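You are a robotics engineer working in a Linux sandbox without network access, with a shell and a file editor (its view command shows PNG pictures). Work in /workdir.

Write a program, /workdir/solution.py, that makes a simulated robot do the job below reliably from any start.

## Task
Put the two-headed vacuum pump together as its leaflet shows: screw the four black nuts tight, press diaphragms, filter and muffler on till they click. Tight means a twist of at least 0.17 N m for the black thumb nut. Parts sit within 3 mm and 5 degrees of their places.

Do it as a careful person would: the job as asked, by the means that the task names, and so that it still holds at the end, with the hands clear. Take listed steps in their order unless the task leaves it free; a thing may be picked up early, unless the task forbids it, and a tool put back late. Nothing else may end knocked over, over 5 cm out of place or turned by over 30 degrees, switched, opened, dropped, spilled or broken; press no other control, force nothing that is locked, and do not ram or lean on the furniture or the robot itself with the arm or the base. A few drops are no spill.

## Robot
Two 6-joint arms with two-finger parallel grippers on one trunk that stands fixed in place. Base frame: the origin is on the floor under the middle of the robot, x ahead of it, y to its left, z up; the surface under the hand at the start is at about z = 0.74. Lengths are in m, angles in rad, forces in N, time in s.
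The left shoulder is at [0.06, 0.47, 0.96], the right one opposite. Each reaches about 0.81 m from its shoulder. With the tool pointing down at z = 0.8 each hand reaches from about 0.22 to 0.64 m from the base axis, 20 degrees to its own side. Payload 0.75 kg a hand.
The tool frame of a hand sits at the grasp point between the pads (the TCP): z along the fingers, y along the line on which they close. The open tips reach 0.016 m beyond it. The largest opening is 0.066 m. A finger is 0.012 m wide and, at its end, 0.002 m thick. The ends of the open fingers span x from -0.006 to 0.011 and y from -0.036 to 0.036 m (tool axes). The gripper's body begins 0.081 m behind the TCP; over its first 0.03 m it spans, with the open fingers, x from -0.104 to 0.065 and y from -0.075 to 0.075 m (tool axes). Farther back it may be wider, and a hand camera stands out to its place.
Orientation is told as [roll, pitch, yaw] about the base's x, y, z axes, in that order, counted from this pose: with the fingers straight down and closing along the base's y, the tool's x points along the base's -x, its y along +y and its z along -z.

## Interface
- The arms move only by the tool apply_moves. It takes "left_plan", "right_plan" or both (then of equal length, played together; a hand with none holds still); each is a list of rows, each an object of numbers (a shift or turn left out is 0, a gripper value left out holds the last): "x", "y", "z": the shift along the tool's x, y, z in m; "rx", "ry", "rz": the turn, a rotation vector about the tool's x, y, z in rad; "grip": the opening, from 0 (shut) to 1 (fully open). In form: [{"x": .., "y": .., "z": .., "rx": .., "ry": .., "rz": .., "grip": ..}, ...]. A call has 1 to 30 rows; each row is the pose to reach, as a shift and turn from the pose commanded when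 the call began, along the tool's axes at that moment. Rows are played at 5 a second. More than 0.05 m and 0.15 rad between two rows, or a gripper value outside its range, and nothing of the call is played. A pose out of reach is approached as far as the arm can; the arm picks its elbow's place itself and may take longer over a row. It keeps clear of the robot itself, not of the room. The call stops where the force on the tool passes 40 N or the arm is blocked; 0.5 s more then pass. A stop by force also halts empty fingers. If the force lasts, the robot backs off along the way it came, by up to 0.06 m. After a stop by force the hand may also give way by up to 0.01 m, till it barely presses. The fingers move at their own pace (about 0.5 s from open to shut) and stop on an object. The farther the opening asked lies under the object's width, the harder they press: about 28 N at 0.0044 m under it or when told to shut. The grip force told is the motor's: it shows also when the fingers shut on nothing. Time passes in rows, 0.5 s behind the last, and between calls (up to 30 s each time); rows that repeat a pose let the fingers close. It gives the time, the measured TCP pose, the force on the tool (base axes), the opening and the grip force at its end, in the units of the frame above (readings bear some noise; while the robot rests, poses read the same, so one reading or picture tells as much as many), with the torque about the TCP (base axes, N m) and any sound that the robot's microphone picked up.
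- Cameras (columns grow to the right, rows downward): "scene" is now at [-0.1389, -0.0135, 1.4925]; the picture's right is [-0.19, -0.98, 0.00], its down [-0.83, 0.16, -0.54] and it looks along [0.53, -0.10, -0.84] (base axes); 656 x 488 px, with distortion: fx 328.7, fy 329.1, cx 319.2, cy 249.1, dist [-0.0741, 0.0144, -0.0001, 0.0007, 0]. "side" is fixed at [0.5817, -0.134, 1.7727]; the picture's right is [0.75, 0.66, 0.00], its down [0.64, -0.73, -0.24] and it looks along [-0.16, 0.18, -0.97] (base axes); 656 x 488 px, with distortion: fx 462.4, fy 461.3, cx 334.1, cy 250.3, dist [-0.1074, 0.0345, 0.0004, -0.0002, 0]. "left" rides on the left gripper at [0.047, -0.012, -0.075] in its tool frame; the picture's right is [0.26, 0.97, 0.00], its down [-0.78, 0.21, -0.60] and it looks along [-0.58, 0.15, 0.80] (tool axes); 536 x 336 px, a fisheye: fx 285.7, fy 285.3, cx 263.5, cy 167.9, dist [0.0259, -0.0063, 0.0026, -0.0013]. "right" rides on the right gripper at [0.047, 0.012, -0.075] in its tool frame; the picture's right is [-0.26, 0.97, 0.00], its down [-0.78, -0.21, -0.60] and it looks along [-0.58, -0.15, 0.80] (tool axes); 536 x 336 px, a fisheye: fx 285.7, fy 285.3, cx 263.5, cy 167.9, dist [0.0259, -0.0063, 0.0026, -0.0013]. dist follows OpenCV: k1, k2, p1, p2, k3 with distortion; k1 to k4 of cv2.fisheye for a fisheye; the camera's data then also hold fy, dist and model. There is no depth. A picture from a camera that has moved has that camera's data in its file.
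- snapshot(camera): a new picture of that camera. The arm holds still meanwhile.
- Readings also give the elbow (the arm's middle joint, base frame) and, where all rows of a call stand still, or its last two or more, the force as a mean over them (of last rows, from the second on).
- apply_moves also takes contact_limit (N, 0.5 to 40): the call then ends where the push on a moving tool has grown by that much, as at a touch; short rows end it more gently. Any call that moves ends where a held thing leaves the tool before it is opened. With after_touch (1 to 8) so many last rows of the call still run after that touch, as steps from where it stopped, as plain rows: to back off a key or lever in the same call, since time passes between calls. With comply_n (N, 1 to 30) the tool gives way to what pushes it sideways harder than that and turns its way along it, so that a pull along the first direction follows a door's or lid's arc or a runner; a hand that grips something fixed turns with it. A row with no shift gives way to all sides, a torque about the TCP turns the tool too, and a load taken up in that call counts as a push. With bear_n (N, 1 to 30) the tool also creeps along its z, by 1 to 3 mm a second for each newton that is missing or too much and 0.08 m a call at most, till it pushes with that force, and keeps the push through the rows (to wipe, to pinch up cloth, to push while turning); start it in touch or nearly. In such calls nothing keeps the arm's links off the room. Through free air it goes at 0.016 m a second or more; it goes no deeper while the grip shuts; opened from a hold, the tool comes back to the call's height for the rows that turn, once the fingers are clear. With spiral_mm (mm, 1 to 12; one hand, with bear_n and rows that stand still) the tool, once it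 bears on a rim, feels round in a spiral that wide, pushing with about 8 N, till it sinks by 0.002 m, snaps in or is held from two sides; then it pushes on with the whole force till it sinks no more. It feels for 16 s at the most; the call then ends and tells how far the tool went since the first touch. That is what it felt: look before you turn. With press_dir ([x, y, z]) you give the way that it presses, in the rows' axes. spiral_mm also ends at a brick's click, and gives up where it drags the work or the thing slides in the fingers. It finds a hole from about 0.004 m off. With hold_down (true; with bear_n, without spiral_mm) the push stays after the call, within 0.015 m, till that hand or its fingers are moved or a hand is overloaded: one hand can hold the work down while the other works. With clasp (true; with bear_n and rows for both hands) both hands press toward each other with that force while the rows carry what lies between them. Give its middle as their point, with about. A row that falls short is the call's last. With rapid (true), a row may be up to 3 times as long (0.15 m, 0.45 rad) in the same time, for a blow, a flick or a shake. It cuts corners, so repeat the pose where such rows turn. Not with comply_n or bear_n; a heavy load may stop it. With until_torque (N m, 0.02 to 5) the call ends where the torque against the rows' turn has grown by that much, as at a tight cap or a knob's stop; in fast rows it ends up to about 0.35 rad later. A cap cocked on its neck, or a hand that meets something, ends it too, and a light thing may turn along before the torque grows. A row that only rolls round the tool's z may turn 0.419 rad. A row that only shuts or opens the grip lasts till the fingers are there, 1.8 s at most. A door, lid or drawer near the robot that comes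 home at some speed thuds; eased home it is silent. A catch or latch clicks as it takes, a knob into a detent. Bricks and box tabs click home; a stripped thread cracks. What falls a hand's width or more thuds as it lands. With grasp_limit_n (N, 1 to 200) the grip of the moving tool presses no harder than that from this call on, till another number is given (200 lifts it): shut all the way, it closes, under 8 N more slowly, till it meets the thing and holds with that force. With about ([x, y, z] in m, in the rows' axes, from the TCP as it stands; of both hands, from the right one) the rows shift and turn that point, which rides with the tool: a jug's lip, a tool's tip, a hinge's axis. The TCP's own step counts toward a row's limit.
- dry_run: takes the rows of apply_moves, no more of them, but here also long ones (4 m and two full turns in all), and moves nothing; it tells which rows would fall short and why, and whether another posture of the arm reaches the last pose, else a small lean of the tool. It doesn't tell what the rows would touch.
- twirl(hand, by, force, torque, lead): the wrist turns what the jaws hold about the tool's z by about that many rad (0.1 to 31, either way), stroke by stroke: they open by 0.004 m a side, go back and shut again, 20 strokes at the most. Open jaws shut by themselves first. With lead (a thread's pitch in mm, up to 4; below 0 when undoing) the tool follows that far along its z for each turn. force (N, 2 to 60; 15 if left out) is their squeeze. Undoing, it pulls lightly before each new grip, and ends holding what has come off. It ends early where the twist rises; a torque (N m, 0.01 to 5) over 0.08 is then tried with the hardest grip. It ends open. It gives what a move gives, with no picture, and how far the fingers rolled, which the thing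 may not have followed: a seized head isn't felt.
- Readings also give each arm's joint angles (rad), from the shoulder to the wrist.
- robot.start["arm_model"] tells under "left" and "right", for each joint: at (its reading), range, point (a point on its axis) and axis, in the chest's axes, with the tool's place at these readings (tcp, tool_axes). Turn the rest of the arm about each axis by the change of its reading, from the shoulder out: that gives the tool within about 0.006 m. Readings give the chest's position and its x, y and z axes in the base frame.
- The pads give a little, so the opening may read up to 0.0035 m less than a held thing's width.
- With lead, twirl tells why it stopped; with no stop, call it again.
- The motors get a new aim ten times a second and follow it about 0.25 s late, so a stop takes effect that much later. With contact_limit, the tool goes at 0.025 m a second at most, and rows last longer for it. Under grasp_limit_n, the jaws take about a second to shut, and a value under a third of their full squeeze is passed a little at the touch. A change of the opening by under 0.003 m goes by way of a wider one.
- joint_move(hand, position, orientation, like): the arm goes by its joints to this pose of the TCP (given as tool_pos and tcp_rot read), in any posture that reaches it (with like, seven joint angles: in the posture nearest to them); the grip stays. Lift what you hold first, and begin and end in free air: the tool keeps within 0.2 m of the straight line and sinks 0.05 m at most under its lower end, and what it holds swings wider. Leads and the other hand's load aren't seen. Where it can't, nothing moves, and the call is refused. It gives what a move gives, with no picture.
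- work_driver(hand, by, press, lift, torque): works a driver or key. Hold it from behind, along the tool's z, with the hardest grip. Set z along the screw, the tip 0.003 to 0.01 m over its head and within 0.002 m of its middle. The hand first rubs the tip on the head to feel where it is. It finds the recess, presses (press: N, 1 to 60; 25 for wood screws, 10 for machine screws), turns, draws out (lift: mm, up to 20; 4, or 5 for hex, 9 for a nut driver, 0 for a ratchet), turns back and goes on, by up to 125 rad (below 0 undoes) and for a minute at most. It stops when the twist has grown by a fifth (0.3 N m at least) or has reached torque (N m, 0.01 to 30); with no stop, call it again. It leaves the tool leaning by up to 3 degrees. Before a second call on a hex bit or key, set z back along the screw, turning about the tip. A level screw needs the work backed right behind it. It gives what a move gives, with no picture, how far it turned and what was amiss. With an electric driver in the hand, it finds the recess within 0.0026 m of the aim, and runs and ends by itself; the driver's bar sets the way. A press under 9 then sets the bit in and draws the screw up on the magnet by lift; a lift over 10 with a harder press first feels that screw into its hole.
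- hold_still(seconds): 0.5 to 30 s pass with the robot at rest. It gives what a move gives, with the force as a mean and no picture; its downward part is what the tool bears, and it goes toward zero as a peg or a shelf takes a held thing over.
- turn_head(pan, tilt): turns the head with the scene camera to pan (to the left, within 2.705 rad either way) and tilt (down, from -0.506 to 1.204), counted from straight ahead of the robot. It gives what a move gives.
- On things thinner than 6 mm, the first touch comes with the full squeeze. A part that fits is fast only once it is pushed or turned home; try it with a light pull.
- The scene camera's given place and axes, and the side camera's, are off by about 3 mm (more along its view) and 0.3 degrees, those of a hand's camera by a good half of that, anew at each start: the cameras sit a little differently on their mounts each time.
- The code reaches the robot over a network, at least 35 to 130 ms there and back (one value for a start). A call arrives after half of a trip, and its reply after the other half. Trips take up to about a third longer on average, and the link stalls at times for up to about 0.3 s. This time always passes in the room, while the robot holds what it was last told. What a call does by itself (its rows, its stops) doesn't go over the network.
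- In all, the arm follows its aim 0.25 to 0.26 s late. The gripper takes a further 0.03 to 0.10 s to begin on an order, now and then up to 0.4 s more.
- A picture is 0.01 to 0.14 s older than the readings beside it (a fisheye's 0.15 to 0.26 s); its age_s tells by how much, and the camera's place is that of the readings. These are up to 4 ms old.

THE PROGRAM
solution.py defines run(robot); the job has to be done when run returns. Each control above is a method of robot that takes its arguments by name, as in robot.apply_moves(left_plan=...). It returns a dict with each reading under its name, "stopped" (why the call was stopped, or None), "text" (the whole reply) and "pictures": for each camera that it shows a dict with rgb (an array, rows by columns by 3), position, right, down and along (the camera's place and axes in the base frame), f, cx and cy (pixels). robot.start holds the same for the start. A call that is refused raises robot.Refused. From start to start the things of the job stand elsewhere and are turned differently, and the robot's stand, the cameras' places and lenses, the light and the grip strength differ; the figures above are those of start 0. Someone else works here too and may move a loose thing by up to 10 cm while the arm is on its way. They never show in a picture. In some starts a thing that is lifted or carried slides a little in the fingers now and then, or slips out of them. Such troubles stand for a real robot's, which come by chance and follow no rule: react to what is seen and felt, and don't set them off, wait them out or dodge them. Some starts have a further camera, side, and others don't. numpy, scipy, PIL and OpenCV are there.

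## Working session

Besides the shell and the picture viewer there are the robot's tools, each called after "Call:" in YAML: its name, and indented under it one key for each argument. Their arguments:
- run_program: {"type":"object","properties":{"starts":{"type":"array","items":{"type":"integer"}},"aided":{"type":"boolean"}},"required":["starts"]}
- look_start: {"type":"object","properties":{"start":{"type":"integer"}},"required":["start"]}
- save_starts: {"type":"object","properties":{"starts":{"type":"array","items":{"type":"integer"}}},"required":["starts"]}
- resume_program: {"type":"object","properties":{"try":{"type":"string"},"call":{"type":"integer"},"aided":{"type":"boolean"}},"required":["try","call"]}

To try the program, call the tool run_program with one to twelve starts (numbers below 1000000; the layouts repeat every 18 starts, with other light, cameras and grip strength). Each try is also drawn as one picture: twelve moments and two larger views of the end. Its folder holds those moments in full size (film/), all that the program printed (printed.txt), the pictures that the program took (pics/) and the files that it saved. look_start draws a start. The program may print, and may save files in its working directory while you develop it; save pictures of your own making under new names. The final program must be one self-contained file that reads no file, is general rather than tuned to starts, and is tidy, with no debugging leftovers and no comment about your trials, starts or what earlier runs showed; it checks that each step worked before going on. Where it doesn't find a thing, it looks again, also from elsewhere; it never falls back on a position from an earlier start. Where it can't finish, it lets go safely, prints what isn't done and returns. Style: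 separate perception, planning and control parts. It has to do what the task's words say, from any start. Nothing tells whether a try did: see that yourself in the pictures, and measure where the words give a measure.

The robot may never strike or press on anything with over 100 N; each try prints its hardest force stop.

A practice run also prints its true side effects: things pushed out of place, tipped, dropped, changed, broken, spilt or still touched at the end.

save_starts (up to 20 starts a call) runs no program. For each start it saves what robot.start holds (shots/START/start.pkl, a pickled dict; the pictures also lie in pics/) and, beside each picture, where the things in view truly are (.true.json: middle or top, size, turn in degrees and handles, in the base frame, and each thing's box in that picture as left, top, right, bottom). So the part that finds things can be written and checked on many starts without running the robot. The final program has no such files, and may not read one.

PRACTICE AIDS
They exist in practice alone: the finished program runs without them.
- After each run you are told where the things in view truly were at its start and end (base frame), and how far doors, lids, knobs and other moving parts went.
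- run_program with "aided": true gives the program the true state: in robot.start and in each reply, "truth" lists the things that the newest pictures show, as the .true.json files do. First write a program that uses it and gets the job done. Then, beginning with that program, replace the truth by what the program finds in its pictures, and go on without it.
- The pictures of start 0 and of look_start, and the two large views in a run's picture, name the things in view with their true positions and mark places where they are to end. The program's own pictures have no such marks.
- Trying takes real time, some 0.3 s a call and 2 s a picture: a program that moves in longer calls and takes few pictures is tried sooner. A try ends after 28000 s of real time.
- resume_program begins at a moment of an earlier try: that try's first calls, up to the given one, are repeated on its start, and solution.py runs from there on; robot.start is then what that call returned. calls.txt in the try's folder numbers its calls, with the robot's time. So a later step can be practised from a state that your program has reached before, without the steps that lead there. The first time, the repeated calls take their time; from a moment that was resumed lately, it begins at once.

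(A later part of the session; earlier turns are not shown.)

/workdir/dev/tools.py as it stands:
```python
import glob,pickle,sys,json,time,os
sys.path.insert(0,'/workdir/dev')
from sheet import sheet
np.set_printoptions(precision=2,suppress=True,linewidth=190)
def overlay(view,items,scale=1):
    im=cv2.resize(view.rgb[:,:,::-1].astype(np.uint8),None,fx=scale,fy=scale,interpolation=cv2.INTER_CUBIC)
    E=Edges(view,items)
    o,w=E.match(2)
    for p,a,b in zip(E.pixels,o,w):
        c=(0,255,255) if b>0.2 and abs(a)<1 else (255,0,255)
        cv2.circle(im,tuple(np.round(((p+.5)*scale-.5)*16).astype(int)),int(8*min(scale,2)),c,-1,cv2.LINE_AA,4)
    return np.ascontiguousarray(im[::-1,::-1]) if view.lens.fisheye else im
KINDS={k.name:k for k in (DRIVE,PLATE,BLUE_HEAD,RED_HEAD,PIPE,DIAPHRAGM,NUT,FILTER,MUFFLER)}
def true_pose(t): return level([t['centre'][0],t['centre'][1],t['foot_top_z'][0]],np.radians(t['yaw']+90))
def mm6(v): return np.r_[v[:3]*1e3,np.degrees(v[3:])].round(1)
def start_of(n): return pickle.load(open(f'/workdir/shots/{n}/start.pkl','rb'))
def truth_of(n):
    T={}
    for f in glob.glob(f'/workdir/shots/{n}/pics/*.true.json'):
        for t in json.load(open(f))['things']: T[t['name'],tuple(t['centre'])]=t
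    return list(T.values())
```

```bash
cd /workdir; cat src/f_control.py src/g_job.py
```

```text
# ======================================================================
# Control
# ======================================================================

FULL_OPENING = 0.066
ROW_TIME = 0.2
STIFFNESS = np.array([90.0, 170.0, 350.0, 20.0, 50.0, 15.0])


def eased(rows):
    """Shares of a move, row by row, with a soft start and end."""
    s = np.arange(1, rows + 1) / rows
    return s * s * (3 - 2 * s)


class Arm:
    """Moves one arm. Its joints stick and sag, so each is told to go farther by the lag that it shows."""

    def __init__(self, robot, side):
        self.robot, self.side = robot, side
        self.model = ArmModel(robot.start, side)
        self.tool, self.reading = Body(Pose()), None
        self.trim, self.push, self.sounds = np.zeros((2, 6)), np.zeros(6), ""
        self.take_in(robot.start)
        self.first_picture, self.camera = robot.start["pictures"][side], None
        self.mount = self.reading.inv @ camera_pose(self.first_picture)
        self.order, self.adrift = self.q + self.lag(self.q).mean(0), True

    def take_in(self, reply):
        """Updates what is known of the arm from a reply."""
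        value = {name: reply[f"{self.side}_{name}"] for name in
                 ("tool_pos", "tcp_rot", "joint angles", "grip_width", "force", "wrist_torque")}
        reading = Pose(value["tool_pos"], Rotation.from_euler("xyz", value["tcp_rot"]).as_matrix() @ TOOL_DOWN)
        q = np.array(value["joint angles"])[JOINTS]
        pose, jacobian = self.model.forward(q)
        weight = np.array([3.0] * 3 + [1e-3] * 3) / np.array([1e-3] * 3 + [1e-3] * 3)
        slope = jacobian * weight[:, None]
        self.q = q + np.linalg.solve(slope.T @ slope + np.eye(6), slope.T @ (pose.step_to(reading) * weight))
        if self.reading is not None:
            self.model.fade(span(self.reading, reading))
        self.reading, self.opening, self.stopped = reading, value["grip_width"], reply.get("stopped")
        self.sounds += "".join(line for line in reply.get("text", "").splitlines() if line.startswith("heard"))
        self.wrench = np.r_[value["force"], value["wrist_torque"]]
        self.tool.pose = reading.moved(self.model.offset(self.q)[0])

    def lag(self, q):
        """By how much the order leads each joint as it turns down (first row) and up (second row)."""
        lever = abs(self.model.forward(q)[1][2, 1])
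        return self.trim + 1e-3 * np.array([[-2.0, -17 - 54 * lever, -14.0, -2.0, -3.0, -2.0],
                                            [2.3, 5 - 17 * lever, -1.0, 2.5, 2.0, 2.0]])

    def play(self, orders, opening=None, **options):
        """Sends joint orders, one a row, as tool moves. Returns whether they were played to their end."""
        poses = [self.model.forward(self.order)[0]]
        rows = [self.order]
        for order in orders:
            pose = self.model.forward(order)[0]
            step = poses[-1].step_to(pose)
            count = int(max(np.linalg.norm(step[:3]) / 0.045, np.linalg.norm(step[3:]) / 0.13)) + 1
            between = list(np.linspace(rows[-1], order, count + 1)[1:-1])
            poses += [self.model.forward(q)[0] for q in between] + [pose]
            rows += between + [order]
        for first in range(0, len(rows) - 1, 30):
            plan = []
            for pose in poses[first + 1:first + 31]:
                local = poses[first].inv @ pose
                plan.append(dict(zip(("x", "y", "z", "rx", "ry", "rz"), np.r_[local.p, turn_vector(local.R)].tolist())))
                if opening is not None:
                    plan[-1]["grip"] = float(np.clip(opening / FULL_OPENING, 0, 1))
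            self.take_in(self.robot.apply_moves(**{self.side + "_plan": plan}, **options))
            self.order = rows[first + len(plan)]
            if self.stopped:
                self.order, self.push, self.adrift = self.q + self.lag(self.q).mean(0), np.zeros(6), True
                return False
        return True

    def follow(self, path, free=True, lead_in=0, rest=0, push=None, **options):
        """Takes the joints along a path of readings; with push, they are told to go farther by so much."""
        low, high = self.lag(self.q)
        share = np.clip((self.order - self.push - self.q - low) / (high - low), 0, 1)
        orders, before = [], self.q
        if lead_in:
            share = np.clip(share + (path[len(path) // 3] - before) / 0.7e-3, 0, 1)
            orders = [before + low + share * (high - low) + self.push] * lead_in
        pushes = np.linspace(self.push, np.zeros(6) if push is None else push, len(path) + 1)[1:]
        for q, self.push in zip(path, pushes):
            share = np.clip(share + (q - before) / 0.7e-3, 0, 1)
            low, high = self.lag(q)
            orders.append(q + low + share * (high - low) + self.push)
            before = q
        done = self.play(orders + orders[-1:] * rest, **options)
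        if done and free and not self.adrift:
            self.trim += 0.15 * np.clip(path[-1] - self.q, -0.005, 0.005) * np.array([share == 0, share == 1])
        return done

    def joints_for(self, pose, near=None):
        q = self.model.solve(pose, self.q if near is None else near)
        if q is None:
            raise Trouble("a pose is out of reach")
        return q

    def glide(self, target, speed=0.08, **options):
        """Moves the tool along a straight line to a true pose."""
        start, goal = self.model.forward(self.q)[0], self.joints_for(target)
        step = start.step_to(self.model.forward(goal)[0])
        path = [self.q]
        for s in eased(int(span(self.tool.pose, target) / (speed * ROW_TIME)) + 1):
            q = self.model.solve(start.moved(s * step), path[-1], true=False)
            path.append(self.q + s * (goal - self.q) if q is None else q)
        return self.follow(path[1:], **options)

    def trace(self, poses, **options):
        """Moves the tool through these true poses, one a row."""
        path = [self.q]
        for pose in poses:
            path.append(self.joints_for(pose, path[-1]))
        return self.follow(path[1:], **options)

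    def swing(self, target, **options):
        """Moves by the joints, through free air."""
        goal = self.joints_for(target)
        rows = max(np.linalg.norm(target.p - self.tool.pose.p) / 0.028, np.abs(goal - self.q).max() / 0.1)
        done = self.follow([self.q + s * (goal - self.q) for s in eased(int(rows) + 2)], free=False, **options)
        if self.adrift:
            self.anchor(goal)
        return done

    def anchor(self, q):
        """Gives the arm an absolute order, so that it is known again what the next rows start from."""
        pose = self.model.forward(q)[0]
        angles = Rotation.from_matrix(pose.R @ TOOL_DOWN).as_euler("xyz")
        self.take_in(self.robot.joint_move(hand=self.side, position=pose.p.tolist(), orientation=angles.tolist(),
                                           like=np.insert(q, 2, 0.0).tolist()))
        self.order, self.push, self.adrift = q, np.zeros(6), False

    def miss(self, target, focus):
        """The step that would bring the tool to the target, taken at the point focus (in the tool's frame)."""
        return np.r_[target(focus) - self.tool.pose(focus), self.tool.pose.step_to(target)[3:]]

    def settle(self, target, tolerance, focus=PAD, tries=3):
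        """Corrects the pose in small steps, by the light joints where they can do it."""
        for _ in range(tries):
            miss = self.miss(target, focus)
            if np.all(np.abs(miss) < tolerance):
                return True
            jacobian = self.model.forward(self.q)[1]
            jacobian[:3] += np.cross(jacobian[3:].T, self.tool.pose.R @ focus).T
            slope = jacobian / tolerance[:, None]
            for free in ([0, 3, 4, 5], [0, 1, 3, 4, 5], range(6)):
                step = np.zeros(6)
                step[free] = np.linalg.solve(slope[:, free].T @ slope[:, free] + np.eye(len(free)) / 0.03 ** 2,
                                             slope[:, free].T @ (miss / tolerance))
                if np.abs(miss / tolerance - slope @ step).max() < 0.6:
                    break
            if not self.follow([self.q + step], rest=1):
                break
        return bool(np.all(np.abs(self.miss(target, focus)) < tolerance))

    def yielding(self, wrench):
        """How much farther the joints must be told to go to press with this force and torque."""
        return self.model.forward(self.q)[1].T @ wrench / STIFFNESS

    def grip(self, opening, **options):
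        self.play([self.order], opening, **options)

    def view(self):
        """A new picture from the hand. The first one, taken with open fingers, also tells how the camera sits."""
        picture = self.robot.snapshot(camera=self.side)["pictures"][self.side]
        if self.camera is None:
            self.mount = find_mount([self.first_picture, picture], self.mount, self.opening)
            self.camera = Camera(picture, self.mount, self.tool)
        return View(picture, self.camera, finger_mask(Lens(picture), self.mount, self.opening, picture["rgb"].shape[:2], 4))

    def slack(self):
        return np.linalg.cholesky(self.model.offset(self.q)[1])

    def learn(self):
        """Keeps what the last fit has told of the tool's true pose."""
        self.model.learn(self.q, self.reading.step_to(self.tool.pose), self.tool.spread)


# ======================================================================
# The job
# ======================================================================

ROUGH = np.array([1.5 * MM, 1.5 * MM, 1.5 * MM, 0.03, 0.03, 0.03])
FINE = np.array([0.6 * MM, 0.6 * MM, 2.0 * MM, 0.025, 0.025, 0.01])
HEAD_PLAY = np.array([10 * MM] * 3 + [0.015] * 3)
WIDE, NARROW = (10, 6, 3, 2), (5, 3, 2)
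PECKS = 0.7 * MM * np.array([[0, 0], [0, 0], [1, 0], [-1, 0], [0, 1], [0, -1], [2, 0], [-2, 0], [0, 2], [0, -2]])
FULL_SQUEEZE = 200


class Job:
    def __init__(self, robot):
        self.robot, self.bench = robot, Bench()
        self.arms = [Arm(robot, side) for side in ("left", "right")]
        self.busy, self.scene = None, None
        self.filled, self.done = {}, []

    # ---- looking

    def look(self, arm, searches=NARROW, sweep=0.0):
        view = arm.view()
        if sweep:
            sweep_aim(view, self.bench.items, arm.tool, sweep)
        self.bench.track(view, arm.tool, arm.slack(), searches)
        arm.learn()
        self.bench.review(view)
        return view

    def overlook(self):
        """Looks over the whole bench from the head, with both arms out of the way."""
        self.use(None)
        picture = self.robot.snapshot(camera="scene")["pictures"]["scene"]
        self.scene = self.scene or Camera(picture, camera_pose(picture))
        view = View(picture, self.scene)
        if self.bench.drive:
            self.bench.track(view, self.scene, np.diag(HEAD_PLAY), NARROW)
        self.bench.review(view)
        self.bench.map_ground(view)

    def get_ready(self):
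        for arm in self.arms:
            self.park(arm)
        for pan, tilt in ((0.0, 0.85), (0.2, 0.95), (-0.2, 0.75)):
            self.robot.turn_head(pan=pan, tilt=tilt)
            self.robot.hold_still(seconds=0.5)
            self.scene = None
            self.overlook()
            if self.bench.drive:
                return
        raise Trouble("the pump drive is not to be seen")

    def calibrate(self, arm):
        """Looks at the drive from three sides, which tells how far the hand lies from where it is read."""
        centre = self.bench.drive.pose.p
        for back, height, swing, tilt, sweep in ((0.17, 0.2, 0.0, 0.1, 0.12), (0.11, 0.16, -0.5, 0.4, 0.04),
                                                 (0.11, 0.16, 0.5, 0.4, 0.04)):
            R = about_z(arm.model.heading(centre) + swing)
            self.travel(arm, Pose(centre + R @ [-back, 0, height], R @ turn([0, -tilt, 0]) @ TOOL_DOWN))
            self.look(arm, WIDE, sweep)

    def find(self, kind):
        """The loose parts of this kind; where none is known, looks again from the head and from both hands."""
        if not self.bench.loose([kind]):
            self.overlook()
        for arm in self.arms:
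            side = np.sign(arm.model.shoulder[1])
            for x, y, heading, tilt in ((0.45, 0.2, -0.3, 0.1), (0.3, 0.12, -0.5, -0.1), (0.5, 0.18, -1.0, 0.5)):
                if not self.bench.loose([kind]):
                    self.use(arm)
                    self.travel(arm, Pose([x, side * y, TABLE + 0.2], about_z(side * heading) @ turn([0, -tilt, 0]) @ TOOL_DOWN))
                    self.look(arm, WIDE)
        return self.bench.loose([kind])

    # ---- getting about

    def load(self, arm):
        return next((item for item in self.bench.items if item.parent is arm.tool), None)

    def travel(self, arm, target, opening=None):
        """Up, across and down to a pose."""
        load = self.load(arm)
        first, second = plan_route(arm.tool.pose, target, max(arm.opening, opening or 0), load, self.bench.others(load))
        if span(arm.tool.pose, first) > 3 * MM:
            arm.glide(first, 0.12, free=False)
        arm.glide(second, 0.14, free=False, opening=opening, rest=int(span(second, target) <= 3 * MM))
        if arm.adrift:
            arm.anchor(arm.joints_for(second))
        if span(second, target) > 3 * MM:
            arm.glide(target, 0.1, rest=1)

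    def park(self, arm):
        rest = Pose([0.3, np.sign(arm.model.shoulder[1]) * 0.34, TABLE + 0.26], TOOL_DOWN)
        if arm.tool.pose.p[2] < TABLE + 0.16:
            arm.glide(backed_off(arm.tool.pose, TABLE + 0.17 - arm.tool.pose.p[2]), 0.12, free=False)
        arm.swing(rest, opening=FULL_OPENING)

    def use(self, arm):
        """Makes way for this arm, or for none."""
        if self.busy not in (arm, None):
            self.park(self.busy)
        self.busy = arm
        if arm and arm.camera is None:
            self.calibrate(arm)

    # ---- handling

    def close_in(self, arm, item, grip, opening):
        """Brings the open fingers round a part."""
        expected = item.place
        self.travel(arm, backed_off(expected @ grip, 0.04), opening)
        self.look(arm, WIDE)
        if item not in self.bench.items or span(expected, item.place) > 0.02:
            raise Trouble(f"the {item.kind.name} is no longer where it was")
        arm.glide(backed_off(item.place @ grip, 0.014), 0.05, rest=1)
        self.look(arm)
        arm.glide((item.place @ grip).shifted(2 * MM * UP), 0.04, lead_in=1)
        arm.settle(item.place @ grip, ROUGH)
        self.look(arm)

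    def take(self, arm, plan):
        item = plan.item
        self.close_in(arm, item, plan.grip, plan.hold.opening)
        arm.grip(0.0, grasp_limit_n=FULL_SQUEEZE)
        if abs(arm.opening + MM - plan.hold.width) > 3.5 * MM:
            raise Trouble(f"the fingers did not close on the {item.kind.name}")
        item.attach(arm.tool, HELD)

    def check_load(self, arm, plan, searches=NARROW):
        if arm.opening < plan.hold.width - 5 * MM:
            self.bench.items.remove(plan.item)
            raise Trouble(f"the {plan.item.kind.name} slipped out of the fingers")
        self.look(arm, searches)

    def let_go(self, arm, plan, parent, play):
        arm.follow([arm.q] * 2, free=False)
        arm.grip(plan.hold.opening)
        plan.item.attach(parent, play)

    def back_off(self, arm):
        arm.glide(backed_off(arm.tool.pose, 0.04), 0.07, free=False, lead_in=1, rest=1)
        self.look(arm)

    def lay_down(self, arm, plan):
        item = plan.item
        self.travel(arm, plan.goal.shifted(0.015 * UP) @ item.pose.inv)
        self.check_load(arm, plan, WIDE)
        arm.glide(plan.goal.shifted(-2 * MM * UP) @ item.pose.inv, 0.04, free=False, lead_in=1, rest=1)
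        self.let_go(arm, plan, None, LYING)
        item.pose = level([*item.pose.p[:2], TABLE], item.pose.yaw)
        self.back_off(arm)

    def shift_drive(self, arm, plan):
        """Slides the drive over the mat."""
        drive = plan.item
        self.take(arm, plan)
        for _ in range(3):
            left = plan.goal.p - drive.place.p
            if np.linalg.norm(left[:2]) > 4 * MM:
                arm.glide(arm.tool.pose.shifted(left * [1, 1, 0]), 0.03, free=False, lead_in=1, rest=1,
                          push=arm.yielding(np.r_[8 * unit(left * [1, 1, 0]), 0, 0, 0]))
        self.let_go(arm, plan, None, GUESSED)
        drive.pose = level([*drive.pose.p[:2], TABLE], drive.pose.yaw)
        self.back_off(arm)
        drive.play = STANDING

    def enter(self, arm, plan, seat):
        """Brings the held part over what guides it, and lowers it till it is caught there."""
        item, yaw = plan.item, plan.goal.yaw - self.bench.drive.pose.yaw

        def goal():
            return self.bench.drive.pose @ seat.pose @ level((0, 0, 0), yaw)

        def tool_at(height, aside=(0, 0)):
            return goal().shifted(np.r_[aside, height]) @ item.pose.inv

        self.travel(arm, tool_at(seat.mouth + 0.012))
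        for aside in PECKS:
            self.check_load(arm, plan)
            arm.glide(tool_at(seat.mouth + 4 * MM), 0.03, lead_in=1, rest=1)
            self.check_load(arm, plan, (4, 2))
            arm.settle(tool_at(seat.mouth + 3 * MM, aside), FINE, item.pose.p)
            arm.glide(tool_at(seat.mouth - 7 * MM, aside), 0.015, free=False, lead_in=1, rest=1)
            self.check_load(arm, plan, (4, 2))
            if item.place.p[2] - goal().p[2] < seat.mouth - 2.5 * MM:
                return goal()
            arm.glide(tool_at(seat.mouth + 9 * MM), 0.04, free=False, lead_in=1, rest=1)
        raise Trouble(f"the {seat.name} does not go on")

    def press_home(self, arm, plan, seat, goal):
        """Pushes the held part down its guide: till it rests, or ever harder till it clicks."""
        for force in ((4, 8, 13, 18) if seat.way == "clicked" else (4,)):
            if seat.way != "clicked" or "snap" not in arm.sounds:
                arm.glide(goal @ plan.item.pose.inv, 0.03, free=False, rest=1, push=arm.yielding(np.r_[-force * UP, 0, 0, 0]))
        if seat.way == "clicked" and "snap" not in arm.sounds:
            raise Trouble(f"the {seat.name} does not click")

    def mount(self, arm, plan, seat):
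        item = plan.item
        arm.sounds = ""
        goal = self.enter(arm, plan, seat)
        if seat.way != "screwed":
            self.press_home(arm, plan, seat, goal)
        self.let_go(arm, plan, self.bench.drive, PLACED)
        item.pose = self.bench.drive.pose.inv @ goal.shifted(5.5 * MM * UP * (seat.way == "screwed"))
        self.filled[seat] = item
        self.back_off(arm)

    def carry_out(self, plan, seat):
        arm = next(arm for arm in self.arms if arm.model is plan.model)
        self.use(arm)
        if plan.item is self.bench.drive:
            return self.shift_drive(arm, plan)
        self.take(arm, plan)
        arm.glide(arm.tool.pose.shifted(0.015 * UP), 0.06, lead_in=1, rest=1)
        self.check_load(arm, plan)
        if plan.is_relay:
            self.lay_down(arm, plan)
        else:
            self.mount(arm, plan, seat)

    def recover(self):
        arm = self.busy
        if arm and self.load(arm):
            raise Trouble("stuck")
        if arm and arm.opening < 0.05:
            arm.grip(arm.opening + 0.012)

    def fill(self, seat):
        """Gets a part to this seat, in as many carries as it takes."""
        place = self.bench.drive.pose(seat.pose.p * [1, 3, 1])
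        for _ in range(8):
            parts = sorted(self.find(seat.kind), key=lambda item: np.linalg.norm(item.place.p - place))
            plans = (plan_fetch(self.bench, item, seat, [arm.model for arm in self.arms]) for item in parts)
            plan = next(filter(None, plans), None)
            if plan is None:
                raise Trouble(f"no {seat.kind.name} is to be had for the {seat.name}")
            try:
                self.carry_out(plan, seat)
            except Trouble as trouble:
                print(f"{seat.name}: {trouble}")
                self.recover()
            if seat in self.filled:
                return
        raise Trouble(f"the {seat.name} could not be fitted")

    def assemble(self):
        if self.scene is None:
            self.get_ready()
        for seat in SEATS:
            if seat not in self.filled:
                self.fill(seat)
            if seat not in self.done:
                if seat.way == "screwed":
                    self.screw_down(seat)
                self.filled[seat].play = FITTED
                self.done.append(seat)
        self.use(None)

    def screw_down(self, seat):
        pass


def run(robot):
    job = Job(robot)
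    try:
        job.assemble()
    except Trouble as trouble:
        print(f"Stopped: {trouble}.")
```

```bash
cd /workdir; cat dev/devlog.py dev/x6.py dev/build.py dev/base.py dev/sheet.py; ls runs; ls runs/014_start1 | head -30
```

```text
import io,traceback
class Spy:
    """counts calls, keeps replies"""
    def __init__(s,robot,n=0): s._r=robot; s.start=robot.start; s.Refused=robot.Refused; s.n=n; s.truth=robot.start.get('truth'); s.t=0; s.last=None
    def __getattr__(s,name):
        f=getattr(s._r,name)
        def call(**kw):
            r=f(**kw); s.n+=1
            if name!='snapshot':
                s.t=r['time_s']; s.last=r
                ex=[l for l in r['text'].split('\n') if l and not l.startswith(('time_s','left_','right_','chest','head','left joints','right joints'))]
                if ex or r['stopped']: print(f'   ! call {s.n} t={s.t}',r['stopped'],ex)
            if r.get('truth'): s.truth=r['truth']
            return r
        return call
def things(job):
    T=job.robot.truth; return (T['things'] if isinstance(T,dict) else T) or []
def true_rel(job,item):
    T=things(job); D=[t for t in T if t['name']=='pump drive']; C=[t for t in T if t['name']==item.kind.name]
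    if not D or not C: return ''
    d=true_pose(D[0]); est=job.bench.drive.place.inv@item.place
    t=min(C,key=lambda t:np.linalg.norm((d.inv@true_pose(t)).p-est.p)); r=d.inv@true_pose(t)
    return f"TRUE {(r.p*1e3).round(0)} yaw {np.degrees(r.yaw):.0f} tilt {t['tilt']}"
_look=Job.look
def look(self,arm,*a,**kw):
    b=arm.tool.pose; before=list(self.bench.items); t0=time.process_time()
    v=_look(self,arm,*a,**kw); n=self.robot.n; items=self.bench.items
    cv2.imwrite(f'v{n:04d}.jpg',overlay(v,items,1.5),[cv2.IMWRITE_JPEG_QUALITY,85])
    held=[i for i in items if i.parent is arm.tool or i.play is PLACED]
    print(f' look v{n:04d} t{self.robot.t} {arm.side[0]} jump',mm6(b.step_to(arm.tool.pose)),' '.join(f'{i.kind.name.split()[-1][:4]}{i.edges}:{i.support:.1f}' for i in items if i.edges>25 and (i.support<.7 or i in held)),
          *[f'| grip {mm6(np.r_[i.pose.p,0,0,0])[:3] if i.parent is arm.tool else ""} at {mm6(Pose().step_to(self.bench.drive.place.inv@i.place))} {true_rel(self,i)}' for i in held],
          *[f'| NEW {i.kind.name} {i.place.p[:2]*1e3}' for i in items if i not in before],*[f'| GONE {i.kind.name} {i.place.p[:2]*1e3}' for i in before if i not in items],flush=True)
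    return v
Job.look=look
_overlook=Job.overlook
def overlook(self):
    _overlook(self); cv2.imwrite(f'v{self.robot.n:04d}.jpg',overlay(self.bench.overview,self.bench.items,2))
    print(f' overlook v{self.robot.n:04d}',[(i.kind.name[-6:],*(i.place.p[:2]*1e3).round().tolist()) for i in self.bench.items],'missing',[k.name for k in self.bench.missing()],flush=True)
Job.overlook=overlook
_follow=Arm.follow
def follow(self,path,**kw):
    q0=self.q
    r=_follow(self,path,**kw)
    if VERBOSE[0]: print(f'    c{self.robot.n} {self.side[0]} n{len(path)} dq',((path[-1]-q0)*1e3).round(0),'miss',((path[-1]-self.q)*1e3).round(1),mm6(self.reading.step_to(self.model.forward(path[-1])[0]))[:3],'F',self.wrench,self.opening)
    return r
Arm.follow=follow
VERBOSE=[0]
def named():
    g=globals(); D={id(v):('g',k) for k,v in g.items() if isinstance(v,(type,Kind,np.ndarray)) and getattr(v,'__module__',None) in (g['__name__'],None)}
    D.update({id(s):('s',s.name) for s in SEATS}); D.update({id(k.shape):('h',k.name) for k in KINDS.values()})
    return D
def checkpoint(job,tag):
    D=named()
    class P(pickle.Pickler):
        def persistent_id(s,o): return ('r',) if o is job.robot else D.get(id(o))
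    n=job.robot.n
    with open(f'ck{n:04d}.pkl','wb') as f: P(f).dump((job,n))
    print(f'== CHECKPOINT {n} t{job.robot.t} cpu{time.process_time():.0f} {tag}',flush=True)
def restore(path,robot):
    class U(pickle.Unpickler):
        def persistent_load(s,i): return robot if i[0]=='r' else globals()[i[1]] if i[0]=='g' else KINDS[i[1]].shape if i[0]=='h' else [x for x in SEATS if x.name==i[1]][0]
    job,robot.n=U(open(path,'rb')).load(); return job
_carry=Job.carry_out
def carry_out(self,plan,seat):
    checkpoint(self,f'{seat.name}: {plan.item.kind.name} from {(plan.item.place.p[:2]*1e3).round()} {"LR"[plan.model is self.arms[1].model]} cost {plan.cost:.0f} tilt {180-np.degrees(plan.grip.lean):.0f} hold {plan.item.kind.holds.index(plan.hold)} to {(plan.goal.p*1e3).round()}')
    return _carry(self,plan,seat)
Job.carry_out=carry_out
_screw=Job.screw_down
def screw_down(self,seat):
    checkpoint(self,'screw '+seat.name); return _screw(self,seat)
Job.screw_down=screw_down
_run=run
def run(robot):
    robot=Spy(robot); global Job
    if RESUME:
        job=restore(RESUME,robot); real=Job; Job=lambda r:job
    _run(robot)
    print('END calls',robot.n,'t',robot.t,'cpu',time.process_time())
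RESUME=None
SEATS=SEATS[:7]
import sys,glob
src=''.join(open(f).read() for f in sorted(glob.glob('/workdir/src/*.py')))
if len(sys.argv)>1:
    src+='\n\n'+open('/workdir/dev/tools.py').read()+''.join(open('/workdir/dev/'+f).read() for f in sys.argv[1:])
open('/workdir/solution.py','w').write(src)
compile(src,'solution.py','exec')
import glob,pickle,sys,json,time,os
sys.path.insert(0,'/workdir/dev')
for _f in sorted(glob.glob('/workdir/src/*.py')): exec(compile(open(_f).read(),_f,'exec'))
exec(compile(open('/workdir/dev/tools.py').read(),'tools.py','exec'))
import sys,glob,cv2,numpy as np
def sheet(ims,out,cols=3,scale=1.0,labels=None):
    ims=[cv2.resize(i,None,fx=scale,fy=scale,interpolation=cv2.INTER_CUBIC if scale>=1 else cv2.INTER_AREA) for i in ims]
    h=max(i.shape[0] for i in ims);w=max(i.shape[1] for i in ims)
    ims=[cv2.copyMakeBorder(i,0,h-i.shape[0],0,w-i.shape[1],cv2.BORDER_CONSTANT) for i in ims]
    if labels:
        for i,l in zip(ims,labels): cv2.putText(i,str(l),(4,16),0,0.55,(0,255,255),1,cv2.LINE_AA)
    while len(ims)%cols: ims.append(np.zeros_like(ims[0]))
    cv2.imwrite(out,np.vstack([np.hstack(ims[i:i+cols]) for i in range(0,len(ims),cols)]))
if __name__=='__main__':
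    cols=int(sys.argv[1]);scale=float(sys.argv[2]);fs=sys.argv[3:]
    ims=[cv2.imread(f) for f in fs]
    ims=[np.ascontiguousarray(i[::-1,::-1]) if i.shape[0]==336 else i for i in ims]
    sheet(ims,'/workdir/dev/out/a.png',cols,scale,[f.split('/')[-1][:-4] for f in fs])
002_start0
003_start0
004_start0
005_start0
006_start0
006_start1
006_start2
007_start0
008_start12
009_start2
010_start12
011_start0
011_start10
011_start13
011_start9
012_start12
012_start6
013_start1
013_start12
014_start1
014_start12
calls.txt
ck0007.pkl
ck0064.pkl
ck0135.pkl
ck0162.pkl
ck0184.pkl
ck0209.pkl
ck0229.pkl
ck0255.pkl
ck0276.pkl
ck0305.pkl
film
film.png
pics
printed.txt
solution.py
v0007.jpg
v0009.jpg
v0011.jpg
v0013.jpg
v0016.jpg
v0018.jpg
v0021.jpg
v0024.jpg
v0028.jpg
v0030.jpg
v0035.jpg
v0037.jpg
v0039.jpg
v0044.jpg
```

```bash
cd /workdir; cat dev/tools.py; cut -c1-260 runs/014_start1/printed.txt | sed -n 1,400p | awk 'NR>60' | tail -120
```

```text
import glob,pickle,sys,json,time,os
sys.path.insert(0,'/workdir/dev')
from sheet import sheet
np.set_printoptions(precision=2,suppress=True,linewidth=190)
def overlay(view,items,scale=1):
    im=cv2.resize(view.rgb[:,:,::-1].astype(np.uint8),None,fx=scale,fy=scale,interpolation=cv2.INTER_CUBIC)
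    E=Edges(view,items)
    o,w=E.match(2)
    for p,a,b in zip(E.pixels,o,w):
        c=(0,255,255) if b>0.2 and abs(a)<1 else (255,0,255)
        cv2.circle(im,tuple(np.round(((p+.5)*scale-.5)*16).astype(int)),int(8*min(scale,2)),c,-1,cv2.LINE_AA,4)
    return np.ascontiguousarray(im[::-1,::-1]) if view.lens.fisheye else im
KINDS={k.name:k for k in (DRIVE,PLATE,BLUE_HEAD,RED_HEAD,PIPE,DIAPHRAGM,NUT,FILTER,MUFFLER)}
def true_pose(t): return level([t['centre'][0],t['centre'][1],t['foot_top_z'][0]],np.radians(t['yaw']+90))
def mm6(v): return np.r_[v[:3]*1e3,np.degrees(v[3:])].round(1)
def start_of(n): return pickle.load(open(f'/workdir/shots/{n}/start.pkl','rb'))
def truth_of(n):
    T={}
    for f in glob.glob(f'/workdir/shots/{n}/pics/*.true.json'):
        for t in json.load(open(f))['things']: T[t['name'],tuple(t['centre'])]=t
    return list(T.values())
== CHECKPOINT 162 t179.4 cpu21 left valve plate: valve plate from [536. 127.] L cost 23 tilt 8 hold 2 to [400. 220. 740.]
 look v0167 t192.2 l jump [0.1 0.1 1.  0.2 0.  0.1] 
 look v0169 t193.8 l jump [ 0.1  0.5 -0.3 -0.  -0.  -0.1] driv66:0.4
 look v0172 t196.1 l jump [-0.1  0.5 -0.1  0.  -0.  -0. ] driv62:0.3
 look v0175 t198.5 l jump [ 0.3  0.  -0.2 -0.  -0.  -0. ] driv71:0.4 plat175:1.0 | grip [  3.3 -18.8  18.5] at [ -9.  157.6  11.3   0.1  -0.1 178.3] TRUE [ -9. 156.  11.] yaw -2 tilt 0
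 look v0179 t202.6 l jump [-0.2  0.3  0.1 -0.  -0.   0.1] driv26:0.6 plat175:1.0 | grip [  3.3 -18.7  18.5] at [-145.9  246.8   14.    -0.2   -0.4 -179.7] TRUE [-146.  246.   13.] yaw 1 tilt 0
 look v0184 t207.8 l jump [ 0.3 -0.7 -1.2 -0.  -0.1 -0. ] 
== CHECKPOINT 184 t207.8 cpu22 left valve plate: valve plate from [402. 218.] L cost 7 tilt 24 hold 0 to [544.  43. 806.]
 look v0188 t211.1 l jump [ 0.3  0.1  0.7  0.  -0.1  0.1] 
 look v0190 t212.7 l jump [ 0.1 -0.1 -0.6  0.1  0.   0. ] 
 look v0193 t214.9 l jump [ 0.  -0.   0.   0.1  0.1  0. ] 
 look v0196 t218.4 l jump [-0.1 -0.   0.1 -0.  -0.  -0. ] plat304:1.0 | grip [ 8.6  0.2 19.9] at [-142.5  242.9   14.2    0.1   -0.4 -179.9] TRUE [-143.  244.   13.] yaw 0 tilt 0
 look v0200 t223.9 l jump [-0.6 -0.7  0.4 -0.1  0.  -0.1] plat304:0.7 | grip [ 8.6  0.2 19.9] at [  -2.    69.4  110.6   -0.5   -0.2 -179.9] TRUE [ -2.  69. 109.] yaw 0 tilt 1
 look v0202 t225.4 l jump [-0.1 -0.3  0.8 -0.  -0.1  0.1] plat304:0.7 | grip [ 8.6  0.2 19.9] at [  -0.3   70.7  103.3   -0.5    0.  -179.8] TRUE [  0.  72. 101.] yaw 0 tilt 1
 look v0204 t227.6 l jump [-0.3  0.1 -0.6  0.1 -0.1  0. ] driv133:0.7 plat294:0.7 | grip [ 8.6  0.2 20. ] at [  -2.3   70.9   86.6   -0.4    0.3 -179.9] TRUE [-2. 71. 85.] yaw 0 tilt 1
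 look v0209 t232.8 l jump [ 0.4 -0.1 -0.1 -0.   0.1 -0.2] plat223:1.0 | grip  at [  -0.9   71.1   66.2    0.1   -0.2 -179.9] TRUE [-2. 71. 66.] yaw 0 tilt 0
== CHECKPOINT 209 t232.8 cpu28 red head: red pump head from [540. 234.] L cost 9 tilt 8 hold 0 to [325.   0. 740.]
 look v0212 t240.2 l jump [ 0.  -0.2  0.7 -0.  -0.1  0. ] 
 look v0214 t241.7 l jump [ 0.1 -0.  -0.2  0.   0.1 -0. ] 
 look v0217 t244.0 l jump [ 0.1 -0.  -0.   0.   0.  -0. ] 
 look v0220 t247.0 l jump [-0.1 -0.  -0.1  0.   0.  -0. ] head304:0.8 | grip [ 4.   0.2 18.3] at [ -7.1 262.6   9.5   0.2   0.8   8.2] TRUE [ -7. 262.   8.] yaw 8 tilt 1
 look v0224 t252.6 l jump [-0.4  0.8 -0.3  0.1  0.   0.2] driv241:0.6 head304:0.9 | grip [ 4.   0.2 18.3] at [-219.5   28.2   12.8   -0.     0.1    0.4] TRUE [-219.   28.   13.] yaw 0 tilt 0
 look v0229 t257.7 l jump [ 0.2 -0.  -0.3 -0.1 -0.1 -0. ] 
== CHECKPOINT 229 t257.7 cpu29 red head: red pump head from [326.  -2.] R cost 2 tilt 12 hold 0 to [544. -98. 816.]
 look v0234 t267.6 r jump [-0.7 -0.8 -0.9  0.1 -0.2 -0. ] plat85:0.7
 look v0236 t269.2 r jump [-0.1  0.2 -0.1  0.  -0.1  0. ] 
 look v0239 t271.7 r jump [ 0.   0.1 -0.2 -0.  -0.1  0. ] driv332:0.7
 look v0242 t274.8 r jump [-0.1 -0.1 -0.2  0.   0.1 -0. ] driv317:0.7 head295:0.9 | grip [ 5.4 -0.1 18.7] at [-219.9   23.4    9.9   -0.8    0.3   -0. ] TRUE [-220.   23.    9.] yaw 0 tilt 1
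 look v0246 t280.2 r jump [ 0.2  0.2  0.6 -0.1 -0.  -0. ] driv136:0.7 head295:0.8 | grip [ 5.5 -0.2 18.9] at [  0.6 -70.3 110.6  -0.3   0.3   0.3] TRUE [  0. -70. 110.] yaw 1 tilt 0
 look v0248 t281.8 r jump [ 0.2  0.1  0.6  0.  -0.1  0. ] driv132:0.5 head295:0.7 | grip [ 5.5 -0.1 18.9] at [  0.5 -70.  103.    0.    0.2   0.4] TRUE [ -1. -70. 102.] yaw 1 tilt 0
 look v0250 t283.8 r jump [-0.1 -0.3 -0.2 -0.  -0.  -0. ] driv106:0.7 head295:0.8 | grip [ 5.5 -0.1 18.9] at [ -0.3 -71.   92.7   0.   -0.1   0.3] TRUE [ -1. -70.  92.] yaw 1 tilt 0
 look v0255 t288.6 r jump [-0.2  0.2 -0.1 -0.1 -0.1  0. ] driv181:0.6 head238:0.9 | grip  at [ -0.3 -71.1  76.1  -0.    0.1   0.1] TRUE [ -1. -70.  76.] yaw 0 tilt 0
== CHECKPOINT 255 t288.6 cpu38 blue head: blue pump head from [ 513. -314.] R cost 13 tilt 8 hold 0 to [325.   0. 740.]
 look v0258 t301.0 r jump [ 0.7 -0.3  1.  -0.  -0.2 -0. ] 
 look v0260 t302.5 r jump [ 0.  -0.1  0.1 -0.   0.1 -0. ] 
 look v0264 t305.8 r jump [ 0.1 -0.   0.1 -0.   0.1  0. ] 
 look v0267 t308.9 r jump [-0.  0. -0.  0.  0.  0.] head307:0.8 | grip [ 4.9 -0.1 19.5] at [ -31.8 -283.8   13.6   -0.1    0.4  -13.7] 
 look v0271 t315.7 r jump [-0.1 -0.3 -0.4 -0.1 -0.   0. ] driv71:0.7 head307:0.8 | grip [ 4.9 -0.1 19.4] at [-221.9   25.6   11.3   -0.4    0.6   50.3] TRUE [-222.   25.   10.] yaw 51 tilt 1
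 look v0276 t320.8 r jump [-0.3 -0.1 -0.7 -0.1 -0.   0. ] 
== CHECKPOINT 276 t320.8 cpu40 blue head: blue pump head from [323.  -1.] L cost 7 tilt 24 hold 0 to [544.  43. 816.]
 look v0281 t331.9 l jump [ 0.4  0.3  0.6 -0.1 -0.1 -0. ] 
 look v0283 t333.5 l jump [-0.   0.3  0.4 -0.1  0.1  0.1] 
 look v0286 t335.9 l jump [ 0.1  0.1 -0.4 -0.1  0.1  0. ] 
 look v0289 t338.9 l jump [-0.  -0.2 -0.2 -0.   0.  -0. ] head299:0.9 | grip [ 5.5  0.3 18.2] at [-222.7   27.7    8.6    0.6   -0.    50.8] TRUE [-223.   27.    8.] yaw 51 tilt 0
 look v0293 t345.2 l jump [-0.5 -0.2  1.  -0.1  0.1  0.1] head299:0.1 | grip [ 5.5  0.3 18.2] at [ -1.5  70.4 111.8  -0.    0.5   0.2] TRUE [ -1.  70. 101.] yaw 0 tilt 1
 look v0295 t346.9 l jump [-0.1  0.3 -0.1  0.  -0.  -0. ] head299:0.2 | grip [ 5.5  0.3 18.2] at [ -0.6  71.1 101.1   0.5   0.5  -0.1] TRUE [ 0. 70. 91.] yaw 0 tilt 2
 look v0300 t351.5 l jump [-0.1  0.1 -0.2  0.   0.   0. ] plat59:0.6 head301:0.2 | grip [ 5.5  0.3 18.2] at [-1.2 70.9 90.1 -0.2  0.2  0.2] TRUE [ 0. 70. 81.] yaw 0 tilt 1
 look v0305 t356.4 l jump [ 0.1  0.   0.2 -0.1  0.1 -0. ] driv137:0.7 head218:0.9 | grip  at [ 0.2 70.4 76.8 -0.1  0.   0.1] TRUE [ 0. 69. 76.] yaw 0 tilt 0
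== CHECKPOINT 305 t356.4 cpu42 far left nut: black thumb nut from [444. 152.] L cost 6 tilt 28 hold 0 to [585.  42. 828.]
 look v0308 t363.2 l jump [-0.3  0.3  0.9 -0.   0.   0. ] driv298:0.5 plat40:0.6
 look v0310 t364.7 l jump [-0.3  0.4 -0.1  0.1  0.1  0.1] driv299:0.6 plat52:0.6
 look v0313 t367.1 l jump [-0.1  0.4  0.  -0.  -0.   0. ] driv326:0.6
 look v0316 t369.6 l jump [-0.1  0.2  0.  -0.   0.1  0. ] driv239:0.7 nut58:0.9 | grip [ 8.7  0.3 21.3] at [-99.1 181.3  16.4   1.5  -0.2   5.8] TRUE [-98. 179.  16.] yaw -9 tilt 0
 look v0320 t375.7 l jump [ 0.1 -0.6  0.9  0.1 -0.  -0. ] plat62:0.6 plat29:0.4 nut58:0.8 | grip [ 9.1  0.3 21. ] at [ 38.7  68.9 112.5   0.3   0.2  60.1] TRUE [ 39.  68. 111.] yaw 45 tilt 1
 look v0322 t377.2 l jump [ 0.   0.1 -0.3 -0.  -0.  -0. ] plat69:0.6 plat37:0.4 nut58:0.9 | grip [ 9.4  0.2 20.6] at [ 38.9  71.5 102.8   0.3   0.1  60.2] TRUE [ 39.  71. 101.] yaw 45 tilt 1
 look v0326 t381.1 l jump [ 0.  -0.1  0.1 -0.  -0.   0. ] plat37:0.4 nut58:0.8 | grip [ 9.5  0.1 20.5] at [40.2 70.3 99.9  1.1  0.3 60. ] TRUE [40. 69. 99.] yaw 44 tilt 1
 look v0328 t382.6 l jump [-0.1 -0.1 -0.4  0.  -0.  -0. ] plat63:0.6 plat27:0.4 nut59:0.8 | grip [ 9.6  0.1 20.4] at [ 39.7  70.2 110.9   0.3   0.   59.9] TRUE [ 40.  69. 109.] yaw 44 tilt 1
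 look v0330 t384.2 l jump [ 0.1  0.   0.2 -0.  -0.   0. ] plat67:0.6 plat35:0.4 nut59:0.8 | grip [ 9.7  0.1 20.2] at [ 39.6  71.5 103.    0.3   0.   60.1] TRUE [ 40.  71. 102.] yaw 44 tilt 1
 look v0333 t387.1 l jump [-0.2  0.   0.1  0.   0.  -0. ] plat67:0.6 plat36:0.4 nut59:0.8 | grip [ 9.8  0.1 20.1] at [ 39.6  70.6 100.    0.4   0.   60.1] TRUE [40. 70. 99.] yaw 44 tilt 1
 look v0335 t388.9 l jump [-0.  -0.1 -0.3  0.  -0.   0. ] plat63:0.6 plat28:0.4 nut57:0.8 | grip [10.1  0.1 19.9] at [ 40.   71.4 110.2   1.9   0.6  60. ] TRUE [ 41.  70. 109.] yaw 43 tilt 1
 look v0337 t390.5 l jump [-0.   0.2  0.1 -0.   0.1 -0. ] plat65:0.6 plat28:0.4 nut57:0.8 | grip [10.2 -0.  19.6] at [ 40.2  70.3 107.8  -0.   -0.1  60.1] TRUE [ 41.  69. 106.] yaw 43 tilt 2
 look v0342 t395.3 l jump [ 0.1 -0.1  0.3 -0.  -0.   0. ] plat31:0.4 nut57:0.8 | grip [10.4  0.  19.4] at [ 42.5  68.6 101.5  -0.5  -0.3  60.1] TRUE [ 43.  68. 100.] yaw 43 tilt 2
 look v0344 t396.9 l jump [-0.1  0.  -0.4  0.1 -0.   0. ] driv147:0.7 plat59:0.6 nut57:0.8 | grip [10.4 -0.  19.3] at [ 40.3  69.7 111.2  -0.4  -0.1  60.2] TRUE [ 41.  69. 109.] yaw 43 tilt 2
 look v0346 t398.5 l jump [ 0.1 -0.   0.3  0.   0.   0. ] driv139:0.7 plat64:0.6 plat28:0.4 nut57:0.8 | grip [10.5 -0.  19.2] at [ 40.6  70.  106.6  -0.3  -0.2  60.1] TRUE [ 41.  69. 104.] yaw 43 tilt 2
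 look v0351 t403.4 l jump [-0.  -0.1  0.2 -0.   0.  -0. ] plat32:0.4 nut57:0.8 | grip [10.5 -0.  19.2] at [ 40.8  68.  101.6  -0.8  -0.2  60.1] TRUE [42. 67. 99.] yaw 43 tilt 3
 look v0353 t405.2 l jump [-0.1  0.  -0.3  0.1  0.   0. ] driv144:0.7 plat63:0.7 plat27:0.3 nut57:0.8 | grip [10.5 -0.  19.1] at [ 39.8  70.1 109.5  -0.1   0.   60. ] TRUE [ 41.  69. 107.] yaw 43 tilt 2
 look v0355 t406.5 l jump [ 0.2 -0.2  0.6 -0.1 -0.   0. ] plat64:0.7 plat32:0.4 nut57:0.8 | grip [10.6 -0.  19. ] at [ 40.5  69.9 102.8  -0.1   0.1  60. ] TRUE [ 41.  69. 100.] yaw 43 tilt 2
 look v0358 t409.4 l jump [-0.3  0.2 -0.3  0.1  0.  -0. ] plat63:0.7 plat31:0.4 nut57:0.8 | grip [10.6 -0.1 19. ] at [ 42.   69.4 101.6  -0.8  -0.3  60.1] TRUE [43. 68. 99.] yaw 43 tilt 3
 look v0360 t411.2 l jump [ 0.  -0.1 -0.3 -0.  -0.   0.1] driv146:0.7 plat61:0.7 nut57:0.8 | grip [10.6 -0.  18.9] at [ 40.4  70.2 111.4  -0.4  -0.2  59.9] TRUE [ 42.  69. 109.] yaw 43 tilt 3
 look v0362 t412.8 l jump [ 0.1 -0.   0.2  0.  -0.   0. ] driv145:0.6 plat61:0.7 nut59:0.8 | grip [10.7 -0.  18.9] at [ 42.3  68.4 108.4  -0.8  -0.3  59.8] TRUE [ 43.  67. 106.] yaw 43 tilt 3
 look v0367 t417.6 l jump [-0.1 -0.   0.2 -0.  -0.  -0. ] plat31:0.4 nut57:0.8 | grip [10.6 -0.  18.9] at [ 41.6  68.  101.7  -0.7  -0.3  60. ] TRUE [43. 67. 99.] yaw 43 tilt 3
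 look v0369 t419.4 l jump [ 0.1 -0.1 -0.2 -0.   0.   0. ] driv143:0.7 plat55:0.7 nut57:0.8 | grip [10.6 -0.  18.9] at [ 40.   69.6 113.   -0.2  -0.2  60. ] TRUE [ 41.  68. 111.] yaw 43 tilt 2
 look v0371 t421.0 l jump [ 0.1  0.   0.3  0.   0.  -0. ] plat31:0.4 nut57:0.8 | grip [10.6 -0.  18.9] at [ 39.9  69.4 104.   -0.2  -0.1  59.9] TRUE [ 41.  68. 102.] yaw 43 tilt 2
 look v0375 t424.9 l jump [-0.1 -0.  -0.1  0.  -0.  -0. ] driv135:0.7 plat29:0.4 nut57:0.8 | grip [10.6 -0.  19. ] at [ 43.5  68.4 101.8  -0.9  -0.3  60.1] TRUE [45. 67. 99.] yaw 43 tilt 3
 look v0377 t426.5 l jump [-0.1  0.1 -0.2  0.   0.  -0. ] plat54:0.6 plat26:0.4 nut57:0.8 | grip [10.6 -0.  19. ] at [ 40.   71.4 110.    0.2  -0.   60.1] TRUE [ 41.  70. 108.] yaw 43 tilt 2
 look v0379 t428.0 l jump [ 0.1  0.   0.3 -0.1 -0.   0. ] plat34:0.4 nut57:0.8 | grip [10.6 -0.  18.9] at [ 39.6  71.7 102.7   0.5   0.2  60.2] TRUE [ 41.  70. 101.] yaw 43 tilt 2
 look v0384 t432.9 l jump [-0.1  0.2  0.2  0.1  0.1 -0. ] plat65:0.6 plat36:0.5 nut56:0.9 | grip [10.8  0.  18.9] at [38.9 71.  99.7  2.5  0.7 60.1] TRUE [40. 70. 98.] yaw 42 tilt 2
 look v0386 t434.4 l jump [-0.  -0.2  0.2 -0.  -0.   0. ] driv137:0.6 plat51:0.5 nut56:0.9 | grip [11.   0.1 18.7] at [ 40.1  69.9 112.4  -0.4   0.2  60.3] TRUE [ 41.  69. 110.] yaw 41 tilt 2
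 look v0388 t436.0 l jump [-0.   0.1 -0.1  0.  -0.1 -0. ] driv134:0.6 plat63:0.6 plat32:0.5 nut58:0.8 | grip [11.1  0.  18.5] at [ 39.2  71.7 103.8   0.1   0.1  60.2] TRUE [ 40.  70. 102.] yaw 41 tilt 2
 look v0393 t441.0 l jump [-0.   0.1  0.  -0.   0.  -0. ] driv131:0.6 plat31:0.4 nut56:0.8 | grip [11.   0.  18.6] at [ 42.1  70.5 101.7  -0.7  -0.2  59.9] TRUE [43. 69. 99.] yaw 41 tilt 3
 look v0395 t442.8 l jump [-0.1 -0.  -0.3  0.   0.   0. ] driv139:0.6 plat53:0.5 nut58:0.9 | grip [11.1  0.  18.6] at [ 39.8  69.6 111.3  -0.5  -0.3  59.9] TRUE [ 41.  68. 109.] yaw 41 tilt 2
 look v0397 t444.3 l jump [ 0.2 -0.   0.8 -0.  -0.   0. ] driv135:0.7 plat62:0.6 plat30:0.4 nut58:0.9 | grip [11.1 -0.  18.5] at [ 40.1  70.7 104.5   0.2   0.2  60.1] TRUE [ 41.  69. 102.] yaw 41 tilt 2
 look v0401 t448.2 l jump [-0.2  0.1 -0.6  0.   0.  -0. ] plat31:0.4 nut58:0.9 | grip [11.1 -0.  18.5] at [ 41.   66.3 101.6  -0.9  -0.4  59.7] TRUE [42. 65. 99.] yaw 41 tilt 3
far left nut: the far left nut does not go on
Stopped: stuck.
END calls 402 t 449.9 cpu 47.643753974
```

```bash
cd /workdir; cat dev/x4.py dev/x5.py; tail -5 runs/014_start1/calls.txt | cut -c1-200; ls runs/014_start1 | grep -v '^v0' ; for r in runs/01[0-3]*; do echo $r $(grep -c . $r/printed.txt) $(grep -ci stroke $r/printed.txt); done
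```

```text
def run(robot):
    robot=Spy(robot); job=Job(robot); VERBOSE[0]=0
    T=robot.start['truth']; truth_items(job,T['things'] if isinstance(T,dict) else T)
    L,R=job.arms['left'],job.arms['right']
    out=[]
    _view=Arm.view
    def view(arm):
        snap=robot.snapshot
        def keep(**kw):
            r=snap(**kw); out.append([arm.side,r['pictures'][arm.side],arm.opening,arm.camera.pose.p,arm.camera.pose.R]); return r
        robot.snapshot=keep
        try: return _view(arm)
        finally: del robot.snapshot
    Arm.view=view
    _l=Job.look
    def lk(self,*a,**k):
        v=_l(self,*a,**k); P=v[0].camera.place; out[-1]+=[P.p,P.R]; return v
    Job.look=lk
    job.park(L); job.park(R)
    robot.turn_head(pan=0.0,tilt=0.85)
    out.append(['scene',robot.snapshot(camera='scene')['pictures']['scene']])
    for arm in (L,R):
        job.calibrate(arm)
        s=np.sign(arm.model.shoulder[1])
        for p,h,t in (((0.45,s*0.24,0.96),0.0,0.0),((0.30,s*0.12,0.96),-s*0.5,-0.1)):
            job.travel(arm,Pose(p,about_z(h)@turn([0,-t,0])@TOOL_DOWN)); job.look(arm,searches=(10,6,3,2))
        job.park(arm)
    pickle.dump(out,open('survey.pkl','wb'))

def run(robot):
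    robot=Spy(robot); job=Job(robot); VERBOSE[0]=0
    T=robot.start['truth']; truth_items(job,T['things'] if isinstance(T,dict) else T)
    L,R=job.arms['left'],job.arms['right']
    out=[]
    job.park(L); job.park(R)
    for arm in (L,R):
        s=np.sign(arm.model.shoulder[1])
        job.travel(arm,Pose((0.31,s*0.2,0.86),about_z(-s*1.2)@turn([0,0.35,0])@TOOL_DOWN))
        for w in (0.066,0.05,0.035,0.02,0.008,0.0):
            arm.grip(w); robot.hold_still(seconds=0.5)
            out.append((arm.side,robot.snapshot(camera=arm.side)['pictures'][arm.side],arm.opening))
        job.park(arm)
    pickle.dump(out,open('fingers.pkl','wb'))
398 445.4 s apply_moves
399 446.4 s apply_moves
400 448.2 s apply_moves
401 448.2 s snapshot
402 449.9 s apply_moves
calls.txt
ck0007.pkl
ck0064.pkl
ck0135.pkl
ck0162.pkl
ck0184.pkl
ck0209.pkl
ck0229.pkl
ck0255.pkl
ck0276.pkl
ck0305.pkl
film
film.png
pics
printed.txt
solution.py
runs/010_start12 143 14
runs/011_start0 10 0
runs/011_start10 10 0
runs/011_start13 10 0
runs/011_start9 10 0
runs/012_start12 0 0
runs/012_start6 0 0
runs/013_start1 30 0
runs/013_start12 30 0
```

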